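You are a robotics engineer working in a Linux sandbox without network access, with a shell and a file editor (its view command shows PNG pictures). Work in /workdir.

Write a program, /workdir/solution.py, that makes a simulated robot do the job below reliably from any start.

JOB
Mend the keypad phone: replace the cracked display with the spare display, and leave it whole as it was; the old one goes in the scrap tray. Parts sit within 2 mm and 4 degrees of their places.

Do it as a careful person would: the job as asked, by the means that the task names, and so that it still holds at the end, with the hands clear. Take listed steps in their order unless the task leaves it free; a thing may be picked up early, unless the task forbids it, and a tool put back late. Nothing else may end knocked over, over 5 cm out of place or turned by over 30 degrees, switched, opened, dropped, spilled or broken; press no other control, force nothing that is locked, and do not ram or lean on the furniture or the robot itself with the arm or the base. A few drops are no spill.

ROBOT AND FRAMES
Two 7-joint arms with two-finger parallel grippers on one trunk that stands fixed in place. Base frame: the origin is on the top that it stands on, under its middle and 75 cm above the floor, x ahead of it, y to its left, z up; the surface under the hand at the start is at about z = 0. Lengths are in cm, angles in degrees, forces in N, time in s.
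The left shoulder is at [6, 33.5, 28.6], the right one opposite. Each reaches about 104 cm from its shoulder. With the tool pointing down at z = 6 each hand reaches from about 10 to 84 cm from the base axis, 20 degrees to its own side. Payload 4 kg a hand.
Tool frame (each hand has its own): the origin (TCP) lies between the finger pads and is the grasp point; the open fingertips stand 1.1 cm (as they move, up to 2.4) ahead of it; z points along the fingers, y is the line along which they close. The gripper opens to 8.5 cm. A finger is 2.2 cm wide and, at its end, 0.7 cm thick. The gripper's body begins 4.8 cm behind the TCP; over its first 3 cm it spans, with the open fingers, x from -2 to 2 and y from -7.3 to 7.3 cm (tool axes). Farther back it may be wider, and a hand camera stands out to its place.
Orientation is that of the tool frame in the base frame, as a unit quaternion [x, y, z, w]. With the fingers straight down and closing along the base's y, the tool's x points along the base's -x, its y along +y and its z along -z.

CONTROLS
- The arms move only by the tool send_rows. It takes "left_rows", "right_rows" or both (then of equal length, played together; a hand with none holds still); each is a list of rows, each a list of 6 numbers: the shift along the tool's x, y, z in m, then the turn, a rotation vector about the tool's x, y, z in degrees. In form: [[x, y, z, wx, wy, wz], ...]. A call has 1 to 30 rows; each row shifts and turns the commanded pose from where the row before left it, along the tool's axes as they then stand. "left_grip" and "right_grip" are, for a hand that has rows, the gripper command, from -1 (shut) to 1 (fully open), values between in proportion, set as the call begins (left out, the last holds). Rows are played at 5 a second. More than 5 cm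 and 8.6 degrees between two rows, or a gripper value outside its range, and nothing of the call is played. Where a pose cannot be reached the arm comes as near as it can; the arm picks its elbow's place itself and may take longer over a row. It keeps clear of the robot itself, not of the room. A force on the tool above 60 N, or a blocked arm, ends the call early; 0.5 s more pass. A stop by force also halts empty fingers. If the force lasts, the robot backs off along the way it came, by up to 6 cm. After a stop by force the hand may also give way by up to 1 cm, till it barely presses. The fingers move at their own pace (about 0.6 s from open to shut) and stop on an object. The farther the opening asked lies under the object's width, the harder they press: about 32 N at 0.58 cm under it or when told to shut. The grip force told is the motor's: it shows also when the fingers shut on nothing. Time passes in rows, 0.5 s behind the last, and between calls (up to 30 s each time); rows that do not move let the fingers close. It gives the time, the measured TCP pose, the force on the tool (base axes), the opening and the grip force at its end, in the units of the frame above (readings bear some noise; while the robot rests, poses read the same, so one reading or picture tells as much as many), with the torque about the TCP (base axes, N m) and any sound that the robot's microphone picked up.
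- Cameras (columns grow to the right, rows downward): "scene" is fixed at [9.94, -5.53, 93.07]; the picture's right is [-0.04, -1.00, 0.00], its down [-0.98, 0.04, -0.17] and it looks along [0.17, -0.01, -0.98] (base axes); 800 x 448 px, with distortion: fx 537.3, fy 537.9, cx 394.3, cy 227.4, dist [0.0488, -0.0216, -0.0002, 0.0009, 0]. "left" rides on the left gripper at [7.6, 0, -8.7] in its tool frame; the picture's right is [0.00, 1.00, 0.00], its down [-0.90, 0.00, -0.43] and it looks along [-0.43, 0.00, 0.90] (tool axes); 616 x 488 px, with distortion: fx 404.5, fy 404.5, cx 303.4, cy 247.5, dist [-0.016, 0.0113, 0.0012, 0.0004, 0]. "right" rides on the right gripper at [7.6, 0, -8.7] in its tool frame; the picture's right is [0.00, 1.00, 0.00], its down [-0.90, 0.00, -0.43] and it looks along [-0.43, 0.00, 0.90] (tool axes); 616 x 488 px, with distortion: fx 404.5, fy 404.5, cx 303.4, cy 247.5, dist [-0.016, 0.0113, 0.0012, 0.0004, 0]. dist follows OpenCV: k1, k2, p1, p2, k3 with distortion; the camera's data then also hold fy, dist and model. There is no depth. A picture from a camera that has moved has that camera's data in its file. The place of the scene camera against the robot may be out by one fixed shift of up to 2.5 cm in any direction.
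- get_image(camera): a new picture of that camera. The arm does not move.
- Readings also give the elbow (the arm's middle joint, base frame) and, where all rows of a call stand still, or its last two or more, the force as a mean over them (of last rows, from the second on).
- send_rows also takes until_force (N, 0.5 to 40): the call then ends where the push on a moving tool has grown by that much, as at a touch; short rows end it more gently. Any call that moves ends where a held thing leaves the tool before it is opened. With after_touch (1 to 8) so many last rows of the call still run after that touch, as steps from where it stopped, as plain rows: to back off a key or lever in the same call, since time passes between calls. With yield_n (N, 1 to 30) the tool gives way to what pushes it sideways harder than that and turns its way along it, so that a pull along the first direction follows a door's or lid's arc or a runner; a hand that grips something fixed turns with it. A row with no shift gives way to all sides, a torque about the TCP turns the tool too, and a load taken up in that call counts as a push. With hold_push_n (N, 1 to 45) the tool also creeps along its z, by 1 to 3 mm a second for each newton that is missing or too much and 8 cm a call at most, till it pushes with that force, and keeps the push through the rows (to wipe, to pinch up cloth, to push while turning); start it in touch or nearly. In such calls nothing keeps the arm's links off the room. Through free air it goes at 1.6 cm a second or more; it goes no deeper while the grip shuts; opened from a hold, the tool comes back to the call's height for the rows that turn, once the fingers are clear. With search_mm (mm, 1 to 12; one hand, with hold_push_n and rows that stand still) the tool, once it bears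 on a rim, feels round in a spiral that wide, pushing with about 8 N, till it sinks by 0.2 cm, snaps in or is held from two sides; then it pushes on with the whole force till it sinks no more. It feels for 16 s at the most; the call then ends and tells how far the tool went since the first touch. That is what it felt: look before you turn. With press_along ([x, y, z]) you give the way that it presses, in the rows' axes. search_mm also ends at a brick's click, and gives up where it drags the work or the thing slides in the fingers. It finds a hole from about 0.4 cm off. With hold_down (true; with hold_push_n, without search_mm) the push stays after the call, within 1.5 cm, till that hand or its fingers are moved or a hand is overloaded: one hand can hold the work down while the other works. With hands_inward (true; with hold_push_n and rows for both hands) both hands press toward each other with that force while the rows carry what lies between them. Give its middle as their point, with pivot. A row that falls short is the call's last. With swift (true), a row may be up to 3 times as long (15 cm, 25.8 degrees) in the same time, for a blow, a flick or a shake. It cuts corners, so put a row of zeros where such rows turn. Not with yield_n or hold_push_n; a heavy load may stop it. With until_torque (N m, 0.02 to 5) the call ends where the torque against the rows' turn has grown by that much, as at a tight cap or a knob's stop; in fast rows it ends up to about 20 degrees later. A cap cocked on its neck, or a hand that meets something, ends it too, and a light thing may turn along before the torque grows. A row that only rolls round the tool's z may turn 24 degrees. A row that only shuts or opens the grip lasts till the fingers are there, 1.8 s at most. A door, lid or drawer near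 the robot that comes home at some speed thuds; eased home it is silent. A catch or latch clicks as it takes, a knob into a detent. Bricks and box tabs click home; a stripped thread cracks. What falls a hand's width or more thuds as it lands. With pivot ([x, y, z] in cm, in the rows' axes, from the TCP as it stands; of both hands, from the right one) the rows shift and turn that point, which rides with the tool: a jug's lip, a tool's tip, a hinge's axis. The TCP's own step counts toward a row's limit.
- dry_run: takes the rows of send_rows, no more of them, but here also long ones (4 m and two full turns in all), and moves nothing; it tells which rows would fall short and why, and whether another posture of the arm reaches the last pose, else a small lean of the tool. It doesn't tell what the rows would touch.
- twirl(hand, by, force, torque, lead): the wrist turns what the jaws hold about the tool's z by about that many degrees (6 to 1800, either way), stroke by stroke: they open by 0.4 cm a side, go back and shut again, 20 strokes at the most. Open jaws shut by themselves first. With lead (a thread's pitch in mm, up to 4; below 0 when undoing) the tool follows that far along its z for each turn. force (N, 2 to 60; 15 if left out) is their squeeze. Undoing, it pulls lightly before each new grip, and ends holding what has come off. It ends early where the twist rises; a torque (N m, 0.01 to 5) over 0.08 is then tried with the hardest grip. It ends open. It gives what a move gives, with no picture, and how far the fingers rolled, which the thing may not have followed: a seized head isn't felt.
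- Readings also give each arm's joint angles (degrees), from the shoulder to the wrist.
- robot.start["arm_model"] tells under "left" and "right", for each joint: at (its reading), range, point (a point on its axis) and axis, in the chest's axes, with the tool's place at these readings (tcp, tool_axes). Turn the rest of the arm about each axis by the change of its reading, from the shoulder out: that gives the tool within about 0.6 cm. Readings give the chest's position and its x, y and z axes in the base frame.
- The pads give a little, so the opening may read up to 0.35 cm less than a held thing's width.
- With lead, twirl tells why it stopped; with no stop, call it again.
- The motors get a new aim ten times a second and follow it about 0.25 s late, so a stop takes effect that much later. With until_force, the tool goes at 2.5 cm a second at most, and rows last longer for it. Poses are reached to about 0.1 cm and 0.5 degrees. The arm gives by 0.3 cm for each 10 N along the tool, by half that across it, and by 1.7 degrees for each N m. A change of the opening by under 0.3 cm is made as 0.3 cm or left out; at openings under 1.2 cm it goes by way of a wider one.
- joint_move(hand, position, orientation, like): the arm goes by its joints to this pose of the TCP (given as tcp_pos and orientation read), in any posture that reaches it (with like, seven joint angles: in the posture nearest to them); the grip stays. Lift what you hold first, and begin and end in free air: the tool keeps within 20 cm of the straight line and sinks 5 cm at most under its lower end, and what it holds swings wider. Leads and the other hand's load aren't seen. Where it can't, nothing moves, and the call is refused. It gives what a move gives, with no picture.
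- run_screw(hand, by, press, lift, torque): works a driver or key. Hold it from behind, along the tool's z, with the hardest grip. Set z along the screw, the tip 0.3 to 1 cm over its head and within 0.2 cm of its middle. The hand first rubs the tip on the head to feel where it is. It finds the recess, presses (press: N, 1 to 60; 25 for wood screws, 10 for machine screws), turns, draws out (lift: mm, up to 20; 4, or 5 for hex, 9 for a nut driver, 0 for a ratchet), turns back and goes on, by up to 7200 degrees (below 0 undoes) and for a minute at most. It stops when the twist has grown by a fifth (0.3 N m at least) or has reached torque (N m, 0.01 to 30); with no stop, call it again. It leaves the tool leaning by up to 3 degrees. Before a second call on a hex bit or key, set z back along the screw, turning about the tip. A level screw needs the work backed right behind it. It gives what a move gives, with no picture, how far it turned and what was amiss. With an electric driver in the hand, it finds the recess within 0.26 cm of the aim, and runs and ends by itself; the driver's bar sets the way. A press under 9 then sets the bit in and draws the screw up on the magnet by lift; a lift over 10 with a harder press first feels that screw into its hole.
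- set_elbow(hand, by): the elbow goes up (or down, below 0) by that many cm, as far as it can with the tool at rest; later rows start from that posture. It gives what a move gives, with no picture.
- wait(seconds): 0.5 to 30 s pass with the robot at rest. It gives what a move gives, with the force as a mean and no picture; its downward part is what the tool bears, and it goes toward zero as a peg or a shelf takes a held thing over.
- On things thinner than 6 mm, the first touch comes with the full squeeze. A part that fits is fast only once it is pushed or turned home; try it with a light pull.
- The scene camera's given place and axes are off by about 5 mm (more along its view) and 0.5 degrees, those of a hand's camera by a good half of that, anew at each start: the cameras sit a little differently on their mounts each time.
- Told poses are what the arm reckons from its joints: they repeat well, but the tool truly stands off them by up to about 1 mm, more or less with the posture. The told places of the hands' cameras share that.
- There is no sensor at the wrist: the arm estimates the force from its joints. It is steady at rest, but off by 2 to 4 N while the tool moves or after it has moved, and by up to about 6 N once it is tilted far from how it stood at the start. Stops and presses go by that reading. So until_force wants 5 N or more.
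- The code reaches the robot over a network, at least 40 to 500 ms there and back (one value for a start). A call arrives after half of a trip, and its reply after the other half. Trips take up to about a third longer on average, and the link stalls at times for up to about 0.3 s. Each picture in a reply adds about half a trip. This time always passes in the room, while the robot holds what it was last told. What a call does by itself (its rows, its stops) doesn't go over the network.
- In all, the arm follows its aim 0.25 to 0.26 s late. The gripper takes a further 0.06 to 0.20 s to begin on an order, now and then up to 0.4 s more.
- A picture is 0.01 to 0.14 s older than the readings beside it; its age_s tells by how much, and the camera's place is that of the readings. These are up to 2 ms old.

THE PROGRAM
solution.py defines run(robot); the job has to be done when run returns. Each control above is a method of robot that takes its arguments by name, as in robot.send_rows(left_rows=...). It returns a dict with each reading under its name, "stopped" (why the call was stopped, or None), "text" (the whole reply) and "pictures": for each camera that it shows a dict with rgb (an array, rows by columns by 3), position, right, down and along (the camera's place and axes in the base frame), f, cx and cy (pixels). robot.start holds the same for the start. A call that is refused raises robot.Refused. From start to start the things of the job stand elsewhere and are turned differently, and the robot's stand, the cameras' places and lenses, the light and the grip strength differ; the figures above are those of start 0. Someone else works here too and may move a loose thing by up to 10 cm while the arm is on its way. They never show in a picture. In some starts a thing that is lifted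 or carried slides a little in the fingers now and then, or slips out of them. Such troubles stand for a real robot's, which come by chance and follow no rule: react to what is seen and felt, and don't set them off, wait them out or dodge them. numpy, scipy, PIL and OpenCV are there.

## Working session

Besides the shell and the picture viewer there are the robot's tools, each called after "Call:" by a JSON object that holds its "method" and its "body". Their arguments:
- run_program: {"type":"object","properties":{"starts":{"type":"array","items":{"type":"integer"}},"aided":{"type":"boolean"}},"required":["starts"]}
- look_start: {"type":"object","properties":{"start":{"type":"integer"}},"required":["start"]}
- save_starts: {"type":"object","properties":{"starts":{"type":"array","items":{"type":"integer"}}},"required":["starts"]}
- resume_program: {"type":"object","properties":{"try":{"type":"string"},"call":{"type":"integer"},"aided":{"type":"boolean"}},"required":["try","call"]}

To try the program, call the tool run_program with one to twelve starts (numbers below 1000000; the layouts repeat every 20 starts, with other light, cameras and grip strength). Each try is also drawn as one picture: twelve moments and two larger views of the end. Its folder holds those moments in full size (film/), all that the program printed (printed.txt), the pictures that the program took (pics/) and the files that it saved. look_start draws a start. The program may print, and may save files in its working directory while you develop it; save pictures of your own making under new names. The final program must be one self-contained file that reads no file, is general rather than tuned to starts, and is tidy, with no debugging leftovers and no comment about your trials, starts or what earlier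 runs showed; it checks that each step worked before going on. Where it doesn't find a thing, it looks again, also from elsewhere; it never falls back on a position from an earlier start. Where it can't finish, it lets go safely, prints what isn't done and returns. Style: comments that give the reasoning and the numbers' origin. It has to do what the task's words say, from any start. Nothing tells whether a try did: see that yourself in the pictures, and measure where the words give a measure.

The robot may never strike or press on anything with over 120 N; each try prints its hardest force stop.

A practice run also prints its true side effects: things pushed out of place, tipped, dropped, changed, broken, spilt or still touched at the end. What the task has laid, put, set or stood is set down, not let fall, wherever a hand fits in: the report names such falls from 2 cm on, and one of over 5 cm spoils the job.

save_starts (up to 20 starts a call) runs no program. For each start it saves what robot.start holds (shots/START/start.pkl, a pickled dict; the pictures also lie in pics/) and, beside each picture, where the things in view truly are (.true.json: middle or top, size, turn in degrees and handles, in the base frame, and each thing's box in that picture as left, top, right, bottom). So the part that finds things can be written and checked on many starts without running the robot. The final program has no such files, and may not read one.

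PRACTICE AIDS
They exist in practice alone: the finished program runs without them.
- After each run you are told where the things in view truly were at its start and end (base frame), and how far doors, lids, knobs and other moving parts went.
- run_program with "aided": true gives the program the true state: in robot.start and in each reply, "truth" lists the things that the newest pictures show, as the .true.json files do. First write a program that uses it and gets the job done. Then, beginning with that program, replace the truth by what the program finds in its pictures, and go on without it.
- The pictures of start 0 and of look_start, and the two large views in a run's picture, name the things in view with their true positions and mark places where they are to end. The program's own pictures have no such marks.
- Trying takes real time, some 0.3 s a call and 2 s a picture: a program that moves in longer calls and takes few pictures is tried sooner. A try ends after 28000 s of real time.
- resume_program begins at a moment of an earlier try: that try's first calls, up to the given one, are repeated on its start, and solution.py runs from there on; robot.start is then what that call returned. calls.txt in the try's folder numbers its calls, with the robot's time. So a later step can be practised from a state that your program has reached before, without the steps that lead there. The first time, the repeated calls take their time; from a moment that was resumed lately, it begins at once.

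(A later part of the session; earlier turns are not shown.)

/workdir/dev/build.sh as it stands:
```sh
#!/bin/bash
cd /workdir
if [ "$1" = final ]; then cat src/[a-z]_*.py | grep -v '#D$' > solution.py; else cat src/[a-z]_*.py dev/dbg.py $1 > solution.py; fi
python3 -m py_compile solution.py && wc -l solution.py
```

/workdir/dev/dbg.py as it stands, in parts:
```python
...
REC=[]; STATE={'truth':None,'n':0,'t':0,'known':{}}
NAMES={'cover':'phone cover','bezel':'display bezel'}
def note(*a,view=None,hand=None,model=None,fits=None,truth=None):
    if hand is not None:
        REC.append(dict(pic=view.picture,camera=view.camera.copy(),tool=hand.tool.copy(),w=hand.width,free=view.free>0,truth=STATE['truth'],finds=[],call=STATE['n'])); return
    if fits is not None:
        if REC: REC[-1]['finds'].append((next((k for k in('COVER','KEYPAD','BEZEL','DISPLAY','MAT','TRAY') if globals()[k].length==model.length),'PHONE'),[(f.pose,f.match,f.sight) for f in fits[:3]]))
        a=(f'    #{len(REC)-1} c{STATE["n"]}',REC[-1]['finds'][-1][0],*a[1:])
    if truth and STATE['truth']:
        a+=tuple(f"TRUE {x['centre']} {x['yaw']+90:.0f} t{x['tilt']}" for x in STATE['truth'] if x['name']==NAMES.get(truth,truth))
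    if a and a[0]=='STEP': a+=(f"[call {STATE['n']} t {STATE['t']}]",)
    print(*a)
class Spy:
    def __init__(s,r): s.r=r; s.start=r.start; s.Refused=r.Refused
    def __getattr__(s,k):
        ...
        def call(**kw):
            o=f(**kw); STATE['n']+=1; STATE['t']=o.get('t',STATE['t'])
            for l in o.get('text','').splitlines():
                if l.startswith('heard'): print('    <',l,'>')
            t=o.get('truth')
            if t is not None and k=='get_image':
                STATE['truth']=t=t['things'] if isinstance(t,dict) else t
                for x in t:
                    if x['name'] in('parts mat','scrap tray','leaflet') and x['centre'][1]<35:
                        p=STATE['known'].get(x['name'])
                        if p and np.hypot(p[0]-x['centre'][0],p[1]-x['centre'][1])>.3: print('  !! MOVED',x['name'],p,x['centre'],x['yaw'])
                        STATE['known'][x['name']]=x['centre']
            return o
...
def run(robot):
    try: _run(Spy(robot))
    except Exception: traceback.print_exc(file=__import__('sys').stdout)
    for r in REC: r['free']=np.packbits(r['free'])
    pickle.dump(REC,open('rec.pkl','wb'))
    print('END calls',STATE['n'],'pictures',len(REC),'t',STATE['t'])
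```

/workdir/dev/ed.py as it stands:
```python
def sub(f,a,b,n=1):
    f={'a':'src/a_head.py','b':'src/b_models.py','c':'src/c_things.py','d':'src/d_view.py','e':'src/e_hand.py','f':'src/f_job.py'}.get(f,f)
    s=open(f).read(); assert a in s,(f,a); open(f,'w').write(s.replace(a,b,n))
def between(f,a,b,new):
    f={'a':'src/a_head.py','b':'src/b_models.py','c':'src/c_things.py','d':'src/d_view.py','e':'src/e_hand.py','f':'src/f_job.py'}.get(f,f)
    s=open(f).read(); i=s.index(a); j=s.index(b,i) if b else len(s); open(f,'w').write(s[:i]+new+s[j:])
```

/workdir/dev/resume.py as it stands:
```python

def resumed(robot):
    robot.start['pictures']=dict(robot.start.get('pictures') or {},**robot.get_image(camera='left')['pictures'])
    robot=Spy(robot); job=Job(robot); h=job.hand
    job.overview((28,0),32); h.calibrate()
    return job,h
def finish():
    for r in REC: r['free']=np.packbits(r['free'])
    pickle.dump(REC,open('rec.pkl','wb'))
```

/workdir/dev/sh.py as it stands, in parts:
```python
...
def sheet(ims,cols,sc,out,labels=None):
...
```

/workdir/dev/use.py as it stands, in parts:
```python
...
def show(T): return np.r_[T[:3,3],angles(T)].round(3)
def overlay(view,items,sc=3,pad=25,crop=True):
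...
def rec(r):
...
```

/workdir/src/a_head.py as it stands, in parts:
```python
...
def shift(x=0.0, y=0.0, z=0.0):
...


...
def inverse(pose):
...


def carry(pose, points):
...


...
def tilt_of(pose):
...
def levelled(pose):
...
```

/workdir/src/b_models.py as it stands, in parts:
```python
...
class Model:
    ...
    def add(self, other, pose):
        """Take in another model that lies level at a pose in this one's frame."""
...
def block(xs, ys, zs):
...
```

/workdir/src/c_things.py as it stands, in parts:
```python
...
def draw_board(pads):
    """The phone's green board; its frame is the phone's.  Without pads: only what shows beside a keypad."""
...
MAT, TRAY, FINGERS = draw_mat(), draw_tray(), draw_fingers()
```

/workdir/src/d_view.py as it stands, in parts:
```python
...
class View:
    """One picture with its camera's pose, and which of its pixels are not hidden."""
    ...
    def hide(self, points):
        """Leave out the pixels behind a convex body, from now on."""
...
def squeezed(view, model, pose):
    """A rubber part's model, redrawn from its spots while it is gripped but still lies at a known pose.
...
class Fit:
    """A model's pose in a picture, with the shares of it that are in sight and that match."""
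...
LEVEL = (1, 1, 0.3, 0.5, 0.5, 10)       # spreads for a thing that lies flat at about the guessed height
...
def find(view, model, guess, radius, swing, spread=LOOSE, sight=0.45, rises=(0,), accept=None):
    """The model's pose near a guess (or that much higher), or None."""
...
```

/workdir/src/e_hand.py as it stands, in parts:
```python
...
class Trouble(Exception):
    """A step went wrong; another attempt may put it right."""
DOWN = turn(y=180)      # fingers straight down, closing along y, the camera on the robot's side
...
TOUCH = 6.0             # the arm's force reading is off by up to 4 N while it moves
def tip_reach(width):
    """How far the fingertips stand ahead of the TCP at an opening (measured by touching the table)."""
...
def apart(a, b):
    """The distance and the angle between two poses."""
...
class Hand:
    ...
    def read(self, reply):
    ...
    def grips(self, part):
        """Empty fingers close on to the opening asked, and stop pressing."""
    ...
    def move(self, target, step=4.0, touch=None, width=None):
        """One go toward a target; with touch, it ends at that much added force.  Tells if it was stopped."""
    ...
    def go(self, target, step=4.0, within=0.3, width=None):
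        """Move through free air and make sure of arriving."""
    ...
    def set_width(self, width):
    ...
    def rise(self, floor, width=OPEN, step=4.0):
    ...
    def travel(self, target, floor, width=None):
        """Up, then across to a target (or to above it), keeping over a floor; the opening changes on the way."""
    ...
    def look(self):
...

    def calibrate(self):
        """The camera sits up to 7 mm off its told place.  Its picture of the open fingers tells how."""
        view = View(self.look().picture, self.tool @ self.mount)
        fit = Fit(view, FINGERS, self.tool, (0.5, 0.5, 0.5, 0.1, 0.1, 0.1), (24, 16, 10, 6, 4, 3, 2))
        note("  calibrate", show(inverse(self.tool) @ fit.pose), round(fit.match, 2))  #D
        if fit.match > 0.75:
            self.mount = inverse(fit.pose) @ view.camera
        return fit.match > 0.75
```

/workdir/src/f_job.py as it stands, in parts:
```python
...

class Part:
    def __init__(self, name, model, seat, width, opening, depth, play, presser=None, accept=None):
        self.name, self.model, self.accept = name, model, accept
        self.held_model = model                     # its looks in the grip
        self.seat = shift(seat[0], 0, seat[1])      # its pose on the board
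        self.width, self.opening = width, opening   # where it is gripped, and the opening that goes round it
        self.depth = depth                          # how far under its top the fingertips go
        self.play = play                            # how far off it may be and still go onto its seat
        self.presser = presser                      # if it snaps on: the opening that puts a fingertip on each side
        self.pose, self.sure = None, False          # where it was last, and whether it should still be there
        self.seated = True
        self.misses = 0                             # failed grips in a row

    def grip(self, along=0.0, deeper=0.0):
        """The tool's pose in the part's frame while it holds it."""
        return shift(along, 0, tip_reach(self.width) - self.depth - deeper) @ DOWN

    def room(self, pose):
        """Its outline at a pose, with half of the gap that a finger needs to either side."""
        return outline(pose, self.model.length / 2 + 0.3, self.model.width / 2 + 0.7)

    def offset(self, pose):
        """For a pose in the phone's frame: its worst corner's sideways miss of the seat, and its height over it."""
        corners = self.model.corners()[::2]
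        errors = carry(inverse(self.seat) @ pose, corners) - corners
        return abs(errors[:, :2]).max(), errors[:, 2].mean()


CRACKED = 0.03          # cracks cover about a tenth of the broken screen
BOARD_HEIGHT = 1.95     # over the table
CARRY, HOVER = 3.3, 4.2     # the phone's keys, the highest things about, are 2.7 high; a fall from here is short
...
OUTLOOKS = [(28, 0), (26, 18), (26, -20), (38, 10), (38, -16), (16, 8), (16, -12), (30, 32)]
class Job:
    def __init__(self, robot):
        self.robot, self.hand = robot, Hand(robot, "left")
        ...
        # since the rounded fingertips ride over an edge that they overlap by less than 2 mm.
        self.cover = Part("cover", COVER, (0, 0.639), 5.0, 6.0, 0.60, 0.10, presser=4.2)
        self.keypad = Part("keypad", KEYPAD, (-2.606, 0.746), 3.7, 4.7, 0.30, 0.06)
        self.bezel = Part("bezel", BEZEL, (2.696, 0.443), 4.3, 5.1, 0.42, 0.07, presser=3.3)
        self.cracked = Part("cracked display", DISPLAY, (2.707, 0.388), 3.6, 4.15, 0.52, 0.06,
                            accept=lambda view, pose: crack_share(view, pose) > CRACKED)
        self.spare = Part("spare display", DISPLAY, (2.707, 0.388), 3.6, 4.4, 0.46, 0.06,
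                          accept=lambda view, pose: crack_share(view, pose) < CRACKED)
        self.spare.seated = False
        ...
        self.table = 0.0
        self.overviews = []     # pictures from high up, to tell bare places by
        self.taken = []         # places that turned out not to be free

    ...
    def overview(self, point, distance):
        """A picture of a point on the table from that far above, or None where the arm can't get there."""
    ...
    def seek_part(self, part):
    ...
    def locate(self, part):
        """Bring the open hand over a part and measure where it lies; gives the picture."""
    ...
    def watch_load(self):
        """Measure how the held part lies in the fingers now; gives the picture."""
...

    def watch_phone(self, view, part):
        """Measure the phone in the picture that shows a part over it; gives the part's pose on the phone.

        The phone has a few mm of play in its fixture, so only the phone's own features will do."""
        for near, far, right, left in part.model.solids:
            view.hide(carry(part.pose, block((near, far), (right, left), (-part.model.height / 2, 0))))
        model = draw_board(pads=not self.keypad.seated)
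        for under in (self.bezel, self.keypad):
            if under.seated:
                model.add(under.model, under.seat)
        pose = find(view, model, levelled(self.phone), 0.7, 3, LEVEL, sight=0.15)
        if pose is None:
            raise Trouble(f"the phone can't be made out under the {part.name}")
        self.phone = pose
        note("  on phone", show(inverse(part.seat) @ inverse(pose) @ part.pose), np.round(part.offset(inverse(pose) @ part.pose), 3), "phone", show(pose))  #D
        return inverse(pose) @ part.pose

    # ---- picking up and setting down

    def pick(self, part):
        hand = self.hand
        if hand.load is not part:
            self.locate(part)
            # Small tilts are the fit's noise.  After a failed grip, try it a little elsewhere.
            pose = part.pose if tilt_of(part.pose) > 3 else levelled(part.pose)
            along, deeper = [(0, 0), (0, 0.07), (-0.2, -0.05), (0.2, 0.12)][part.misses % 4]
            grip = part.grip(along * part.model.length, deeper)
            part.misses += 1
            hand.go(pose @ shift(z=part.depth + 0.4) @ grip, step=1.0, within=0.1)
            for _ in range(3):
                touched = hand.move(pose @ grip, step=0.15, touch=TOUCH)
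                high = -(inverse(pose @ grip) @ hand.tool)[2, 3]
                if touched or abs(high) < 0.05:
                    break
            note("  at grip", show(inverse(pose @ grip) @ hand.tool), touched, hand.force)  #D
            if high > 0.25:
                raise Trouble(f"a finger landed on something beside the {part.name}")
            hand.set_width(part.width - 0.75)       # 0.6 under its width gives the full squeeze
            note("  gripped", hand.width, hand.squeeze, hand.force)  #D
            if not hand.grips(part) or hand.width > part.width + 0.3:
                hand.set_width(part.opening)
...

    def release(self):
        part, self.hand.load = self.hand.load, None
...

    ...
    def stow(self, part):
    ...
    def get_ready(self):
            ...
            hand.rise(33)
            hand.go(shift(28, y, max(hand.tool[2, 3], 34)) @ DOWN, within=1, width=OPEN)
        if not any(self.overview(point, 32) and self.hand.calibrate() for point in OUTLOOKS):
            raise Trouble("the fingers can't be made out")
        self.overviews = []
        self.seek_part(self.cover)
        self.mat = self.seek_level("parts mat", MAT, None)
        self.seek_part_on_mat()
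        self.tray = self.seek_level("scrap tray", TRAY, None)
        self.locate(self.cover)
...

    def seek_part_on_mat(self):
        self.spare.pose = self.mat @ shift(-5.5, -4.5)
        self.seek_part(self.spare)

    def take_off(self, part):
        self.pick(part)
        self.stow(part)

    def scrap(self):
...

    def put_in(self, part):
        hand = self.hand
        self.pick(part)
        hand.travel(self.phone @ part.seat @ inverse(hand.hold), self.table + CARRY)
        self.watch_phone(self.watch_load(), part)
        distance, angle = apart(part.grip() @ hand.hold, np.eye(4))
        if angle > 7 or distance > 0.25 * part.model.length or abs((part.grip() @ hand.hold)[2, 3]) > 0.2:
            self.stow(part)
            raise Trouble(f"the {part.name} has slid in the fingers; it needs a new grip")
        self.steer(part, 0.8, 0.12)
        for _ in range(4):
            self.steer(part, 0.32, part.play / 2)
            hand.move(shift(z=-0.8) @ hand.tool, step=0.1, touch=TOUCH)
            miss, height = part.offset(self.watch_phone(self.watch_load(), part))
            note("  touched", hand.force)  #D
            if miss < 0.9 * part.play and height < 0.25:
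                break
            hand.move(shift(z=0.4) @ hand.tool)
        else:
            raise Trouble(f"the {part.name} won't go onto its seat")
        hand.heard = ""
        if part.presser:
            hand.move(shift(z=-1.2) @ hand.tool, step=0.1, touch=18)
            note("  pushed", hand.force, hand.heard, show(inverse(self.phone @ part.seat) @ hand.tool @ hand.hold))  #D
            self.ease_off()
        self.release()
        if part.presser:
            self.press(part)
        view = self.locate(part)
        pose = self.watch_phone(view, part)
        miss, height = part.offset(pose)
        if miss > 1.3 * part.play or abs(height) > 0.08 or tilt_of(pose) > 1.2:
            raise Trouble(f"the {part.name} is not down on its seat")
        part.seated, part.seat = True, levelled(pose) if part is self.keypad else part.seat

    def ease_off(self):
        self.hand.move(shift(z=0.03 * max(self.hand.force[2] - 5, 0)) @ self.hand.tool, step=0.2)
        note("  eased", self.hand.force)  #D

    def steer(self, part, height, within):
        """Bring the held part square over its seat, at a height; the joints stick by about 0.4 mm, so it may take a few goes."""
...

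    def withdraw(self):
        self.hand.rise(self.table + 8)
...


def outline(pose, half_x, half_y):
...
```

```bash
cd /workdir; head -c 9000 runs/020_start5/printed.txt
```

```text
  calibrate [ 0.253  0.053 -0.064 -0.007  0.002 -0.001] 0.81
  located cover [28.852 -4.978  2.618 -0.003 -0.081  0.143] TRUE [28.8, -5.0, 2.2] 0 t0
mat [24.753 12.64   0.141  0.     0.    17.434] tray [ 36.469 -19.628   1.992   0.      0.    179.058] spare [20.896  6.694  1.468  0.106 -0.333 17.445] table 0.0285797437853208
===== cover
  located cover [28.833 -4.979  2.582  0.356  0.184  0.146] TRUE [28.8, -5.0, 2.2] 0 t0
  located cover [28.854 -4.981  2.624  0.147  0.067  0.122] TRUE [28.8, -5.0, 2.2] 0 t0
  at grip [-0.026  0.021 -0.026 -0.114 -0.115  0.007] False [-0.2 -0.6  0.9]
  gripped 4.99 29.5 [-0.4  0.1  3.4]
    < heard: pop >
hold [-0.041  0.003 -0.133  0.085 -0.175  0.086]
(0, 0) True read [-0.016  0.008  0.162] seen [-0.013 -0.026  0.158  0.326  0.467  0.006] phone moved [-0.016  0.028 -0.023] [-0.4  1.1  1.2]
(0.06, 0) True read [0.103 0.001 0.157] seen [-0.006 -0.011  0.094  0.122 -0.12   0.074] phone moved [ 0.118  0.013 -0.059] [-1.   0.6  0.6]
(-0.06, 0) True read [-0.083 -0.048  0.114] seen [-0.037 -0.019  0.152 -0.696 -0.148  0.02 ] phone moved [-0.046 -0.026  0.05 ] [-0.6 -0.2  1. ]
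(0.11, 0) True read [0.046 0.01  0.141] seen [ 0.016  0.009  0.139  0.168 -0.124 -0.001] phone moved [ 0.028 -0.003 -0.038] [-2.5 -1.4  1.7]
(-0.11, 0) True read [-0.054 -0.001  0.119] seen [-0.003 -0.026  0.149  0.084 -0.195 -0.046] phone moved [-0.056  0.027 -0.126] [-0.5  0.   1.6]
(0.17, 0) True read [ 0.064 -0.022  0.159] seen [ 0.022  0.008  0.14  -0.254  0.154 -0.201] phone moved [ 0.046 -0.03   0.196] [-0.7 -0.2  1.5]
(-0.17, 0) True read [-0.101  0.001  0.13 ] seen [ 0.015  0.005  0.155 -0.048 -0.245 -0.204] phone moved [-0.116 -0.001 -0.006] [ 0.2 -1.3  1.3]
(0, 0.07) True read [0.019 0.024 0.165] seen [ 0.005 -0.006  0.149  0.665  0.359  0.378] phone moved [ 0.013  0.024 -0.255] [-0.6 -0.3  1.4]
(0, -0.07) True read [ 0.005 -0.015  0.138] seen [ 0.014 -0.029  0.146 -0.563  0.007 -0.115] phone moved [-0.018  0.02   0.157] [-1.1 -0.1  2.3]
(0, 0.13) True read [0.014 0.038 0.146] seen [-0.026  0.028  0.151  0.175 -0.302 -0.037] phone moved [ 0.052  0.001 -0.049] [ 0.  -1.   1.9]
(0, -0.13) True read [-0.039 -0.045  0.161] seen [-0.016 -0.032  0.143  0.094  0.428 -0.006] phone moved [-0.029 -0.005 -0.05 ] [-0.1 -0.6  1.5]
(0, 0) True read [ 0.007 -0.079  0.133] seen [-0.004 -0.04   0.153 -0.299 -0.427 -0.094] phone moved [ 0.013 -0.038  0.049] [-1.2 -0.6  1.5]
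  lowered True [ 0.039 -0.032  0.075  0.093 -0.299  0.101] [-0.3 -0.2  1.4]
  located cover [26.348 18.592  1.711  0.076  0.108 17.502] TRUE [26.2, 18.5, 1.4] 17 t0
===== keypad
  located keypad [26.191 -4.962  2.644  0.216 -0.042 -0.181] TRUE [26.2, -5.0, 2.3] 0 t0
initial [-0.01   0.008  0.001 -0.061 -0.11  -0.157]
  located keypad [26.215 -4.958  2.674 -0.185 -0.031 -0.127] TRUE [26.2, -5.0, 2.3] 0 t0
  at grip [ 0.005  0.038 -0.008 -0.114  0.229  0.102] False [-1.8  0.2  0.6]
  gripped 3.65 28.3 [-1.4  0.3  0.9]
  stretch [1.001 0.962] 3.65 28.3
hold [ 0.035 -0.005 -0.055 -0.688 -0.218 -0.08 ]
(0, 0) True read [0.    0.022 0.009] seen [-0.001  0.034  0.027 -0.037  0.036  0.203] phone moved [-0.003 -0.011 -0.008] [ 0.1 -0.3  1.7]
(0.06, 0) True read [ 0.124 -0.04   0.097] seen [ 0.096 -0.018  0.095 -0.025 -0.301 -0.348] phone moved [ 0.029 -0.025 -0.025] [-0.4 -0.7  2.5]
(-0.06, 0) True read [-0.145  0.021  0.104] seen [-0.129  0.016  0.087  0.044  0.426  0.191] phone moved [-0.017  0.008  0.05 ] [-0.1  0.7  2.1]
(0.11, 0) True read [0.128 0.007 0.307] seen [ 0.122  0.001  0.338 -0.177 -0.392 -0.328] phone moved [ 0.013  0.002 -0.088] [-0.4 -0.5  0.6]
(-0.11, 0) True read [-0.105  0.07   0.108] seen [-0.112  0.071  0.079  0.065  0.374  0.04 ] phone moved [0.001 0.004 0.132] [-0.3 -0.7  1.5]
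(0.17, 0) True read [ 0.184 -0.033  0.379] seen [ 0.183  0.006  0.381  0.067 -0.395 -0.035] phone moved [ 0.005 -0.04   0.042] [-0.3 -0.6  1.5]
(-0.17, 0) True read [-0.173  0.032  0.081] seen [-0.172  0.011  0.086  0.068  0.445  0.027] phone moved [-0.007  0.022 -0.007] [-0.1 -0.3  1.6]
(0, 0.07) True read [0.    0.003 0.015] seen [-0.007  0.059  0.03  -0.091  0.086  0.021] phone moved [ 0.005 -0.057  0.012] [ 0.1 -0.8  1.2]
(0, -0.07) True read [ 0.026 -0.021  0.09 ] seen [ 0.015 -0.023  0.071 -0.158 -0.144  0.02 ] phone moved [0.013 0.004 0.001] [-0.5  0.5  0.2]
(0, 0.13) True read [0.01  0.107 0.051] seen [-0.005  0.067  0.049  0.351 -0.135  0.163] phone moved [ 0.013  0.035 -0.134] [-1.   0.5  1.9]
(0, -0.13) True read [-0.043 -0.103 -0.001] seen [-0.031 -0.07   0.019 -0.142 -0.055  0.05 ] phone moved [-0.013 -0.028  0.123] [0.1 0.  2.9]
(0, 0) True read [0.007 0.008 0.039] seen [-0.     0.008  0.023  0.095  0.348  0.146] phone moved [ 0.008 -0.004 -0.088] [-0.8 -0.1  1.9]
  lowered True [ 0.012 -0.078  0.13   0.077 -0.002 -0.158] [ 0.2 -0.3  2. ]
  located keypad [31.076  7.643  1.72   0.039 -0.123 17.206] TRUE [31.1, 7.6, 1.4] 17 t0
===== bezel
  located bezel [31.593 -5.014  2.327  0.317  0.105  0.017] TRUE [31.3, -5.0, 2.2] 0 t0
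initial [-0.003 -0.004 -0.007  0.24   0.031  0.004]
  located bezel [31.576 -5.013  2.361  0.087 -0.118  0.212] TRUE [31.3, -5.0, 2.2] 0 t0
  at grip [ 0.016 -0.007  0.044  0.115 -0.344 -0.132] False [-1.1 -0.5  0.7]
  gripped 4.32 28.7 [-1.1 -0.5  0.8]
    < heard: pop >
hold [-0.013 -0.002  0.047  0.042  0.296 -0.253]
(0, 0) True read [ 0.048 -0.03   0.141] seen [ 0.036 -0.015  0.117 -0.122 -0.31  -0.043] phone moved [ 0.031 -0.01   0.003] [-0.8 -0.3  2.9]
(0.06, 0) True read [0.039 0.072 0.147] seen [ 0.029 -0.005  0.141  0.246  0.391  0.003] phone moved [-0.01   0.071 -0.006] [ 0.1 -0.2  2.1]
(-0.06, 0) True read [ 0.003 -0.042  0.111] seen [-0.001 -0.013  0.121 -0.09  -0.182 -0.041] phone moved [ 0.013 -0.027  0.01 ] [-0.3 -0.3  2.5]
(0.11, 0) True read [0.019 0.017 0.141] seen [ 0.031 -0.002  0.139  0.068 -0.067  0.01 ] phone moved [-0.022  0.015  0.011] [-0.2  0.   0.9]
(-0.11, 0) True read [-0.049 -0.002  0.119] seen [-0.028  0.002  0.127  0.024 -0.046  0.019] phone moved [-0.014 -0.003 -0.015] [ 0.2 -0.7  1.4]
(0.17, 0) True read [ 0.191 -0.089  0.408] seen [ 0.199 -0.071  0.371 -0.049 -0.236 -0.059] phone moved [ 0.    -0.016  0.024] [0.  0.  1.8]
(-0.17, 0) True read [-0.184  0.004  0.371] seen [-0.18  -0.002  0.388  0.287 -0.007  0.161] phone moved [-0.006  0.004 -0.086] [ 0.  -0.9  1.3]
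(0, 0.07) True read [-0.016  0.063  0.138] seen [-0.003  0.04   0.148 -0.279  0.245  0.087] phone moved [-0.026  0.025  0.031] [-0.6 -1.2  1.9]
(0, -0.07) True read [ 0.004 -0.046  0.138] seen [ 0.061 -0.025  0.053 -0.064 -0.591  0.042] phone moved [ 0.003  0.003 -0.097] [-1.3 -0.4  1.8]
(0, 0.13) True read [0.02  0.062 0.053] seen [-0.002  0.043  0.123  0.145  0.264  0.124] phone moved [-0.023 -0.009  0.094] [ 0.4 -1.2  1.6]
(0, -0.13) True read [-0.022 -0.067  0.103] seen [-0.046 -0.012  0.138  0.046  0.439  0.364] phone moved [ 0.016 -0.04  -0.225] [-0.4  0.1  2.9]
(0, 0) True read [-0.032 -0.035  0.168] seen [-0.011 -0.042  0.137 -0.058 -0.12  -0.179] phone moved [-0.026  0.009 -0.028] [-0.6 -0.2  2.4]
  lowered True [-0.015 -0.018  0.11  -0.043 -0.032 -0.171] [0.7 0.7 1.1]
  located bezel [29.378 13.125  1.365  0.075 -0.079 17.571] TRUE [29.1, 13.0, 1.2] 17 t0
===== cracked display
  located cracked display [31.454 -5.023  2.306  0.265  0.276 -0.208] TRUE [31.4, -5.0, 2.2] 0 t0
initial [-0.067 -0.022  0.023  0.178  0.26  -0.184]
  located cracked display [31.443 -5.015  2.37   0.206  0.06  -0.413] TRUE [31.4, -5.0, 2.2] 0 t0
  at grip [-0.036  0.015 -0.     0.001  0.229  0.045] False [-0.3  0.1  1.8]
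  gripped 3.6 32.5 [0.3 0.7 3.9]
hold [-0.031 -0.004 -0.164 -0.239 -0.212  0.277]
(0, 0) True read [-0.032 -0.024  0.063] seen [-0.036 -0.026  0.085  0.074 -0.273  0.127] phone moved [ 0.005  0.005 -0.049] [-0.1 -1.1  2.6]
(0.06, 0) True read [ 0.104 -0.038  0.146] seen [ 0.083 -0.021  0.157  0.035 -0.077  0.126] phone moved [ 0.019 -0.017 -0.006] [-0.4  0.2  1.6]
(-0.06, 0) True read [-0.077  0.009  0.117] seen [-0.077  0.014  0.109  0.095 -0.078 -0.297] phone moved [ 0.    -0.004 -0.032] [-1.1  0.2  1.9]
(0.11, 0) True read [0.133 0.004 0.129] seen [ 0.148 -0.004  0.152  0.053 -0.04   0.203] phone moved [-0.015  0.009 -0.035] [-0.9 -0.2  1.4]
(-0.11, 0) True read [-0.092 -0.023  0.112] seen [-0.088 -0.012  0.109 -0.025 -0.127  0.102] phone moved [-0.005 -0.015  0.084] [-0.8  0.   1.6]
(0.17, 0) True read [ 0.132 -0.002  0.169] seen [ 0.122 -0.015  0.152 -0.013 -0.133  0.078] phone moved [0.012 0.011 0.018] [-0.4 -0.4  1.4]
(-0.17, 0) True read [-0.188 -0.02   0.122] seen [-0.165 -0.011  0.139  0.279  0.84  -0.491] phone moved [-0.023 -0.008 -0.045] [ 0.8 -0.7  0.4]
(0, 0.07) True read [0.069 0.126 0.198] seen [ 0.015  0.137  0.164 -0.045  0.055 -0.   ] phone moved [ 0.053 -0.015  0.093] [-0.4 -0.8  1.7]
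(0, -0.07) True read [-0.031 -0.073  0.094] seen [-0.008 -0.061  0.118 -0.059 -0.032 -0.005] phone moved [-0.024 -0.006 -0.13 ] [-0.5  0.2  1.5]
(0, 0.13) True read [-0.008  0.069  0.128] seen [-0.02   0.029  0.108 -0.037 -0.023  0.1  ] phone m
```

```bash
cd /workdir; cat > dev/g6.py <<'E'
exec(open('/workdir/dev/use.py').read())
ims=[]
for r in sys.argv[1:]:
    e=rec(r)[1]; v=View(e['pic'],e['camera'])
    f=Fit(v,FINGERS,e['tool'],(0.5,0.5,0.5,0.1,0.1,0.1),(24,16,10,6,4,3,2)); print(f.match,show(inverse(e['tool'])@f.pose))
    ims.append(overlay(v,[(FINGERS,f.pose)],2,pad=15))
sheet(ims,1,1,'/tmp/a.png')
E
python3 dev/g6.py 017 020
```

```text
0.7818008661270142 [ 0.327 -0.328 -0.54   0.006 -0.003  0.002]
0.810376993366197 [ 0.253  0.053 -0.064 -0.007  0.002 -0.001]
```

View /tmp/a.png

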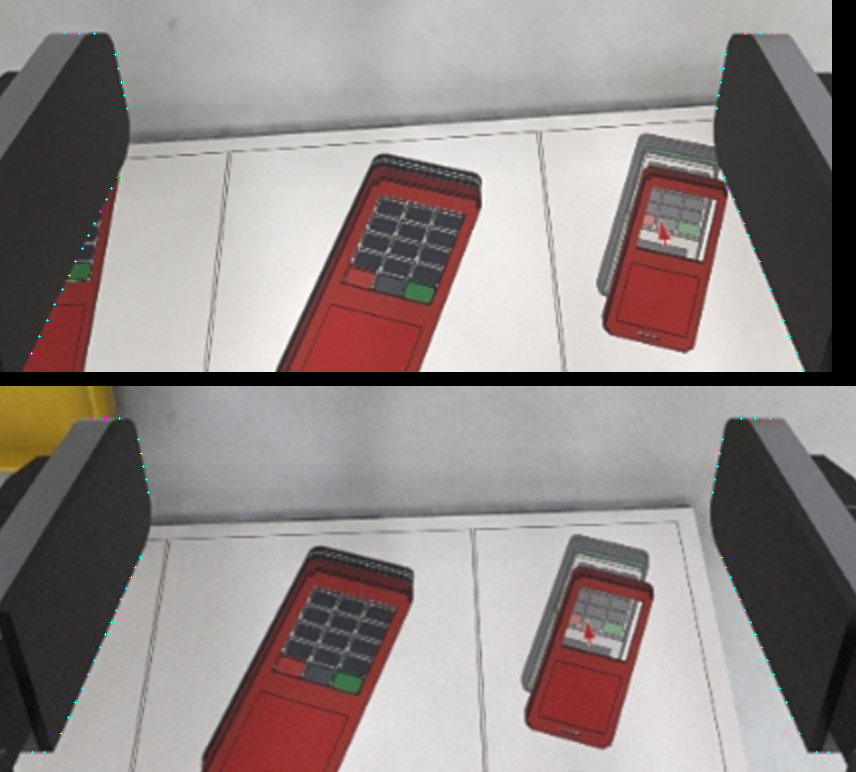

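```bash
cd /workdir; python3 - <<'E'
exec(open('/workdir/dev/ed.py').read())
between('e','    def calibrate(self):',None,'''    def seen_mount(self, view):
        """The camera sits up to 7 mm off its told place.  A picture of the open fingers tells where."""
        view = View(view.picture, view.camera)
        fit = Fit(view, FINGERS, self.tool, (0.5, 0.5, 0.5, 0.1, 0.1, 0.1), (24, 16, 10, 6, 4, 3, 2))
        note("  calibrate", show(inverse(self.tool) @ fit.pose), round(fit.match, 2))  #D
        return inverse(fit.pose) @ view.camera if fit.match > 0.55 else None


''')
between('f','class Part:','CRACKED =','''class Part:
    def __init__(self, name, model, seat, width, opening, depth, play, presser=None, accept=None):
        self.name, self.model, self.accept = name, model, accept
        self.held_model = model                     # its looks in the grip
        self.seat = shift(seat[0], 0, seat[1])      # its pose on the board
        self.width, self.opening = width, opening   # where it is gripped, and the opening that goes round it
        self.depth = depth                          # how far under its top the fingertips go
        self.play = play                            # how far to a side it can lie on its seat
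        self.presser = presser                      # if it snaps on: the opening that puts a fingertip on each side
        self.pose, self.sure = None, False          # where it was last, and whether it should still be there
        self.seated = True
        self.heights = None                         # of its corners over the seat, as first seen in the phone
        self.misses = 0                             # failed grips in a row

    def grip(self, along=0.0, deeper=0.0):
        """The tool's pose in the part's frame while it holds it."""
        return shift(along, 0, tip_reach(self.width) - self.depth - deeper) @ DOWN

    def room(self, pose):
        """Its outline at a pose, with half of the gap that a finger needs to either side."""
        return outline(pose, self.model.length / 2 + 0.3, self.model.width / 2 + 0.7)

    def offset(self, pose):
        """For a pose in the phone's frame: its worst corner's sideways miss of the seat, and each corner's height."""
        corners = self.model.corners()[1::2]
        errors = carry(inverse(self.seat) @ pose, corners) - corners
        return abs(errors[:, :2]).max(), errors[:, 2]


''')
sub('f','(0, 0.639), 5.0, 6.0, 0.60, 0.10,','(0, 0.639), 5.0, 6.0, 0.62, 0.11,')
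sub('f','3.7, 4.7, 0.30, 0.06)','3.7, 4.7, 0.30, 0.065)')
sub('f','4.3, 5.1, 0.42, 0.07','4.3, 5.1, 0.42, 0.09')
sub('f','(2.707, 0.388), 3.6, 4.15','(2.68, 0.42), 3.6, 4.15')
sub('f','(2.707, 0.388), 3.6, 4.4','(2.68, 0.42), 3.6, 4.4')
between('f','    def watch_phone(','    def release(','''    def watch_phone(self, view, part):
        """Measure the phone in the picture that shows a part over it; gives the part's offset from its seat.

        The phone has a few mm of play in its fixture, so only the phone's own features will do."""
        for near, far, right, left in part.model.solids:
            view.hide(carry(part.pose, block((near, far), (right, left), (-part.model.height / 2, 0))))
        under = [other for other in (self.bezel, self.keypad) if other.seated and other is not part]
        model = draw_board(pads=part is not self.keypad or self.hand.load is part) if self.keypad not in under \\
            else draw_board(pads=False)
        for other in under:
            model.add(other.model, other.seat)
        pose = find(view, model, levelled(self.phone), 0.7, 3, LEVEL, sight=0.15)
        if pose is None:
            raise Trouble(f"the phone can't be made out under the {part.name}")
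        self.phone = pose
        note("  on phone", show(inverse(part.seat) @ inverse(pose) @ part.pose), "phone", show(pose))  #D
        return part.offset(inverse(pose) @ part.pose)

    def check_seat(self, part):
        """Look at a part that lies loose; gives its miss of the seat and how far its highest corner stands proud."""
        view = self.locate(part)
        if apart(part.pose, self.phone @ part.seat)[0] > 1:
            return np.inf, np.inf
        miss, heights = self.watch_phone(view, part)
        note("  CHECK", part.name, round(miss, 3), heights - part.heights)  #D
        return miss, (heights - part.heights).max()

    # ---- picking up and setting down

    def pick(self, part):
        """Grip a part that has just been located, and lift it."""
        hand = self.hand
        # Small tilts are the fit's noise.  After a failed grip, try it a little elsewhere.
        pose = part.pose if tilt_of(part.pose) > 3 else levelled(part.pose)
        along, deeper = [(0, 0), (0, 0.07), (-0.2, 0), (0.2, 0.07)][part.misses % 4]
        grip = part.grip(along * part.model.length, deeper)
        part.misses += 1
        hand.go(pose @ shift(z=part.depth + 0.4) @ grip, step=1.0, within=0.15)
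        hand.move(pose @ grip, step=0.12, touch=TOUCH)
        high = -(inverse(pose @ grip) @ hand.tool)[2, 3]
        note("  at grip", show(inverse(pose @ grip) @ hand.tool), bool(hand.stopped), hand.force)  #D
        if high > part.depth - 0.15:
            raise Trouble(f"a finger landed on something beside the {part.name}")
        hand.set_width(part.width - 0.75)       # 0.6 under its width gives the full squeeze
        note("  gripped", hand.width, hand.squeeze, hand.force)  #D
        if not hand.grips(part) or hand.width > part.width + 0.3:
            hand.set_width(part.opening)
            raise Trouble(f"the fingers closed badly on the {part.name}")
        hand.load, hand.hold = part, inverse(hand.tool) @ part.pose
        part.seated, part.misses = False, 0
        if part is self.keypad:
            part.held_model = squeezed(hand.look(), part.model, part.pose)
            note("  stretch", part.held_model.spots[0, :2] / part.model.spots[0, :2], hand.width, hand.squeeze)  #D
        hand.move(shift(z=1.0) @ hand.aim, step=0.25)       # slowly: a snapped part lets go with a jerk
        hand.rise(self.table + CARRY)
        self.watch_load()

    def fetch(self, part):
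        if self.hand.load is not part:
            self.locate(part)
            self.pick(part)

''')
between('f','        if not any(self.overview(point, 32) and','        self.overviews = []\n        self.seek_part','''        self.calibrate()
''')
sub('f','''    def seek_part_on_mat(self):
        self.spare.pose = self.mat @ shift(-5.5, -4.5)
        self.seek_part(self.spare)

    def take_off(self, part):
        self.pick(part)
        self.stow(part)
''','''    def calibrate(self):
        """Take the camera's place from the first two pictures that agree on it."""
        mounts = []
        for point in OUTLOOKS:
            view = self.overview(point, 32)
            mount = view and self.hand.seen_mount(view)
            for other in mounts if mount is not None else []:
                if apart(mount, other)[0] < 0.08:
                    self.hand.mount, self.overviews = (mount + other) / 2, []
                    return
            mounts += [] if mount is None else [mount]
        raise Trouble("the fingers can't be made out")

    def take_out(self, part):
        """Lift a part off the phone, noting first how high it sat there."""
        if part.heights is None:
            part.heights = self.watch_phone(self.locate(part), part)[1]
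            self.pick(part)
        self.fetch(part)

    def take_off(self, part):
        self.take_out(part)
        self.stow(part)
''')
sub('f','        self.overviews = []\n        self.seek_part(self.cover)','        self.seek_part(self.cover)')
sub('f','        self.seek_part_on_mat()\n','''        self.spare.pose = self.mat @ shift(-5.5, -4.5)      # the mat's stand for a spare part
        self.seek_part(self.spare)
''')
sub('f','''            self.pick(part)
            for _ in range(4):
                place''','''            self.take_out(part)
            self.spare.heights = part.heights
            for _ in range(4):
                place''')
between('f','    def put_in(self, part):','    def withdraw','''    def put_in(self, part):
        """Bring a part onto its seat, from wherever it is, and see that it sits as low as at first."""
        miss = proud = np.inf
        if not self.hand.load:
            miss, proud = self.check_seat(part)
        if miss > part.play + 0.04 or proud > (0.3 if part.presser else PROUD):
            if not self.hand.load:
                self.pick(part)
            self.insert(part)
            miss, proud = self.check_seat(part)
        for force in (24, 32) if part.presser else ():
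            if miss < part.play + 0.04 and PROUD < proud < 0.3:
                self.press(part, force)
                miss, proud = self.check_seat(part)
        if miss > part.play + 0.04 or proud > PROUD:
            raise Trouble(f"the {part.name} is not down on its seat")
        part.seated = True
        if part is self.keypad:     # it serves as a mark for the cover, wherever in its play it has come to lie
            part.seat = levelled(inverse(self.phone) @ part.pose)

    def insert(self, part):
        """Set the held part into its seat, and let go."""
        hand = self.hand

        def over_seat(height):
            return self.phone @ part.seat @ shift(z=height) @ inverse(hand.hold)

        hand.travel(over_seat(0), self.table + CARRY)
        self.watch_phone(self.watch_load(), part)
        slid = part.grip() @ hand.hold
        if apart(slid, np.eye(4))[1] > 7 or abs(slid[0, 3]) > 0.25 * part.model.length or abs(slid[2, 3]) > 0.25:
            self.stow(part)
            raise Trouble(f"the {part.name} has slid in the fingers; it needs a new grip")
        for attempt in range(8):
            hand.move(over_seat(0.7), step=0.4, touch=8)
            if attempt == 0:
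                self.watch_phone(self.watch_load(), part)
                hand.move(over_seat(0.6), touch=8)
            # On a slow way straight down the arm keeps to its line within about 0.2 mm.
            hand.move(over_seat(-0.6), step=0.1, touch=TOUCH)
            miss, heights = self.watch_phone(self.watch_load(), part)
            note("  TOUCH", part.name, round(miss, 3), heights, bool(hand.stopped))  #D
            # A snap part rests 1.5 mm high; the fingertips may keep a display as far up.
            if miss < 0.8 * part.play + 0.004 * attempt and heights.mean() < 0.27:
                break
        else:
            raise Trouble(f"the {part.name} won't go onto its seat")
        if part.presser:
            hand.move(shift(z=-1.4) @ hand.aim, step=0.1, touch=24 if part is self.cover else 18)
            note("  pushed", show(inverse(self.phone @ part.seat) @ hand.tool @ hand.hold))  #D
        self.release()

    def press(self, part, force):
        """Press a part home with a fingertip on each of its sides."""
        hand = self.hand
        top = levelled(part.pose) @ shift(z=tip_reach(part.presser)) @ DOWN
        hand.go(shift(z=0.6) @ top, step=1.0, width=part.presser)
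        hand.move(shift(z=-2.0) @ top, step=0.1, touch=force)
        note("  pressed", force, show(inverse(self.phone @ part.seat) @ hand.tool @ shift(z=tip_reach(hand.width)) @ DOWN))  #D

''')
sub('f','BOARD_HEIGHT = 1.95','PROUD = 0.065           # a part on its seat\'s rim stands 1 mm high, one that has not snapped 1.4 mm\nBOARD_HEIGHT = 1.95')
sub('f','''        model = draw_board(pads=part is not self.keypad or self.hand.load is part) if self.keypad not in under \\
            else draw_board(pads=False)
''','''        model = draw_board(pads=self.keypad not in under)
''')
# quieter debugging: the long log goes to a file
sub('dev/dbg.py',"    print(*a)\n","    say(*a)\n")
sub('dev/dbg.py',"def note(","import builtins\nLOG=[]\ndef say(*a): LOG.append(' '.join(map(str,a)))\ndef print(*a,**k): say('>>',*a,f'[#{len(REC)-1} c{STATE[\"n\"]}]'); builtins.print(*a,**k)\ndef note(")
sub('dev/dbg.py',"print('    <',l,'>')","say('    <',l,'>')")
sub('dev/dbg.py',"    print('END calls'","    open('log.txt','w').write('\\n'.join(LOG)+'\\n')\n    print('END calls'")
sub('dev/resume.py',"job.overview((28,0),32); h.calibrate()","job.calibrate()")
sub('dev/resume.py',"def finish():","def finish():\n    open('log.txt','w').write('\\n'.join(LOG)+'\\n')")
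E
dev/build.sh
```

```text
1091 solution.py
```

Call:
{"method": "run_program", "body": {"starts": [0,2,13,19], "aided": true}}

```text
start 0: the program ran to its end; ended at 431 s after 312 calls; force stops 0; side effects: none; picture: runs/021_start0/film.png
truly, at the start (base frame, cm): spare display middle [26.5, 11.3, 1.3], turned -86.0 degrees; keypad middle [26.2, -5.0, 2.3], turned -90.0 degrees; display bezel middle [31.3, -5.0, 2.2], turned -90.0 degrees; phone cover middle [28.8, -5.0, 2.2], turned -90.0 degrees; cracked display middle [31.5, -5.0, 2.2], turned -90.0 degrees; scrap top [27.6, -21.6, 0.4], turned -90.0 degrees; leaflet middle [57.3, -4.9, 13.3], turned -97.0 degrees; scrap tray middle [27.6, -21.6, 1.1], turned -90.0 degrees; parts mat middle [31.6, 16.2, 0.6], turned -86.0 degrees; keypad phone middle [28.8, -5.0, 1.5], turned -90.0 degrees
truly, at the end (base frame, cm): spare display middle [31.5, -5.0, 2.2], turned -90.0 degrees; keypad middle [26.3, -5.0, 2.4], turned -90.0 degrees; display bezel middle [31.3, -5.0, 2.2], turned -90.0 degrees; phone cover middle [28.8, -5.0, 2.2], turned -90.0 degrees; cracked display middle [27.7, -21.5, 0.6], turned -90.0 degrees; scrap top [27.6, -21.6, 0.4], turned -90.0 degrees; parts mat middle [31.6, 16.2, 0.6], turned -86.0 degrees; keypad phone middle [28.8, -5.0, 1.5], turned -90.0 degrees; leaflet middle [57.3, -4.9, 13.3], turned -97.0 degrees; scrap tray middle [27.6, -21.6, 1.1], turned -90.0 degrees; shield can middle [44.5, 47.2, 1.2], turned -90.0 degrees; short cover plate middle [26.1, 51.2, 1.2], turned -90.0 degrees; aerial module middle [35.9, 51.4, 1.3], turned -90.0 degrees
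fit the spare display: the spare display won't go onto its seat
fit the spare display: the spare display won't go onto its seat
fit the spare display: the spare display won't go onto its seat
fit the spare display: the spare display won't go onto its seat
END calls 312 pictures 95 t 431.2

start 2: the program ran to its end; ended at 367 s after 344 calls; force stops 0; side effects: kp display is still touched; picture: runs/021_start2/film.png
truly, at the start (base frame, cm): spare display middle [33.1, 9.1, 1.3], turned -69.0 degrees; keypad middle [26.2, -5.0, 2.3], turned -90.0 degrees; display bezel middle [31.3, -5.0, 2.2], turned -90.0 degrees; phone cover middle [28.8, -5.0, 2.2], turned -90.0 degrees; cracked display middle [31.5, -5.0, 2.2], turned -90.0 degrees; scrap top [23.1, -17.0, 0.4], turned -87.0 degrees; leaflet middle [60.5, -11.3, 13.3], turned -91.0 degrees; parts mat middle [36.6, 15.3, 0.6], turned -69.0 degrees; keypad phone middle [28.8, -5.0, 1.5], turned -90.0 degrees
truly, at the end (base frame, cm): spare display middle [27.8, 15.0, 22.9], turned -90.0 degrees; keypad middle [43.3, 10.6, 1.4], turned -69.0 degrees; display bezel middle [41.0, 15.8, 1.2], turned -69.0 degrees; phone cover middle [37.7, 21.2, 1.4], turned -69.0 degrees; cracked display middle [23.0, -17.1, 0.6], turned -90.0 degrees; scrap top [23.1, -17.0, 0.4], turned -87.0 degrees; parts mat middle [36.6, 15.3, 0.6], turned -69.0 degrees; keypad phone middle [28.8, -5.0, 1.5], turned -90.0 degrees; scrap tray middle [23.1, -17.0, 1.1], turned -87.0 degrees; shield can middle [44.5, 47.2, 1.2], turned -90.0 degrees; short cover plate middle [26.1, 51.2, 1.2], turned -90.0 degrees; leaflet middle [60.5, -11.3, 13.3], turned -91.0 degrees
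fit the spare display: the spare display won't go onto its seat
fit the spare display: the spare display won't go onto its seat
fit the spare display: the spare display won't go onto its seat
fit the spare display: the spare display won't go onto its seat
fit the spare display: the spare display won't go onto its seat
fit the spare display: the spare display won't go onto its seat
fit the spare display: the spare display won't go onto its seat
fit the spare display: the spare display won't go onto its seat
Not done: fit the spare display
END calls 344 pictures 108 t 367.0

start 13: the program ran to its end; ended at 394 s after 289 calls; force stops 0; side effects: none; picture: runs/021_start13/film.png
truly, at the start (base frame, cm): spare display middle [15.1, 6.7, 1.3], turned -70.0 degrees; keypad middle [21.2, -5.0, 2.3], turned -90.0 degrees; display bezel middle [26.3, -5.0, 2.2], turned -90.0 degrees; phone cover middle [23.8, -5.0, 2.2], turned -90.0 degrees; cracked display middle [26.5, -5.0, 2.2], turned -90.0 degrees; scrap top [13.5, -17.5, 0.4], turned -80.0 degrees; leaflet middle [52.7, -0.7, 13.3], turned -92.0 degrees; keypad phone middle [23.8, -5.0, 1.5], turned -90.0 degrees; scrap tray middle [13.5, -17.5, 1.1], turned -80.0 degrees
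truly, at the end (base frame, cm): spare display middle [26.5, -5.0, 2.2], turned -90.0 degrees; keypad middle [21.3, -5.0, 2.3], turned -90.0 degrees; display bezel middle [26.3, -5.0, 2.2], turned -90.0 degrees; phone cover middle [23.8, -5.0, 2.2], turned -90.0 degrees; cracked display middle [13.6, -17.6, 0.6], turned -90.0 degrees; scrap top [13.5, -17.6, 0.4], turned -80.0 degrees; parts mat middle [18.7, 12.7, 0.6], turned -70.0 degrees; keypad phone middle [23.8, -5.0, 1.5], turned -90.0 degrees; leaflet middle [52.7, -0.7, 13.3], turned -92.0 degrees; shield can middle [39.5, 47.2, 1.2], turned -90.0 degrees; scrap tray middle [13.5, -17.6, 1.1], turned -80.0 degrees
fit the spare display: the spare display won't go onto its seat
fit the spare display: the spare display won't go onto its seat
fit the spare display: the spare display won't go onto its seat
END calls 289 pictures 87 t 393.6

start 19: the program ran to its end; ended at 173 s after 141 calls; force stops 0; side effects: none; picture: runs/021_start19/film.png
truly, at the start (base frame, cm): spare display middle [19.6, 8.9, 1.3], turned -123.0 degrees; keypad middle [26.2, -10.0, 2.3], turned -90.0 degrees; display bezel middle [31.3, -10.0, 2.2], turned -90.0 degrees; phone cover middle [28.8, -10.0, 2.2], turned -90.0 degrees; cracked display middle [31.5, -10.0, 2.2], turned -90.0 degrees; scrap top [32.0, -31.3, 0.4], turned -126.0 degrees; leaflet middle [56.4, -1.6, 13.3], turned -90.0 degrees; parts mat middle [26.6, 9.6, 0.6], turned -123.0 degrees; keypad phone middle [28.8, -10.0, 1.5], turned -90.0 degrees; scrap tray middle [32.0, -31.3, 1.1], turned -126.0 degrees
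truly, at the end (base frame, cm): spare display middle [19.6, 8.9, 1.3], turned -123.0 degrees; keypad middle [26.8, 1.7, 1.4], turned -123.0 degrees; display bezel middle [29.7, 6.6, 1.2], turned -123.0 degrees; phone cover middle [32.2, 12.4, 1.4], turned -123.0 degrees; cracked display middle [32.0, -31.4, 0.6], turned -90.0 degrees; scrap top [32.0, -31.4, 0.4], turned -126.0 degrees; scrap tray middle [32.0, -31.4, 1.1], turned -126.0 degrees; keypad phone middle [28.8, -10.1, 1.6], turned -90.0 degrees; leaflet middle [56.4, -1.6, 13.3], turned -90.0 degrees; parts mat middle [26.6, 9.6, 0.6], turned -123.0 degrees
put the cracked display in the scrap tray: the hand ended 1.0 cm and 0 degrees short of its aim
put the cracked display in the scrap tray: the hand ended 1.0 cm and 0 degrees short of its aim
put the cracked display in the scrap tray: the hand ended 1.0 cm and 0 degrees short of its aim
put the cracked display in the scrap tray: the hand ended 1.0 cm and 0 degrees short of its aim
put the cracked display in the scrap tray: the hand ended 1.0 cm and 0 degrees short of its aim
put the cracked display in the scrap tray: the hand ended 1.0 cm and 0 degrees short of its aim
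put the cracked display in the scrap tray: the hand ended 1.0 cm and 0 degrees short of its aim
put the cracked display in the scrap tray: the hand ended 1.0 cm and 0 degrees short of its aim
Not done: put the cracked display in the scrap tray
Traceback (most recent call last):
  File "solution.py", line 1086, in run
    try: _run(Spy(robot))
         ~~~~^^^^^^^^^^^^
  File "solution.py", line 1044, in run
    job.withdraw()
    ~~~~~~~~~~~~^^
  File "solution.py", line 1022, in withdraw
    self.hand.rise(self.table + 8)
    ~~~~~~~~~~~~~~^^^^^^^^^^^^^^^^
  File "solution.py", line 621, in rise
    self.go(above, step)
    ~~~~~~~^^^^^^^^^^^^^
  File "solution.py", line 599, in go
    raise Trouble(f"the hand ended {distance:.1f} cm and {angle:.0f} degrees short of its aim")
<run_path>.Trouble: the hand ended 4.8 cm and 0 degrees short of its aim
END calls 141 pictures 27 t 173.2
```

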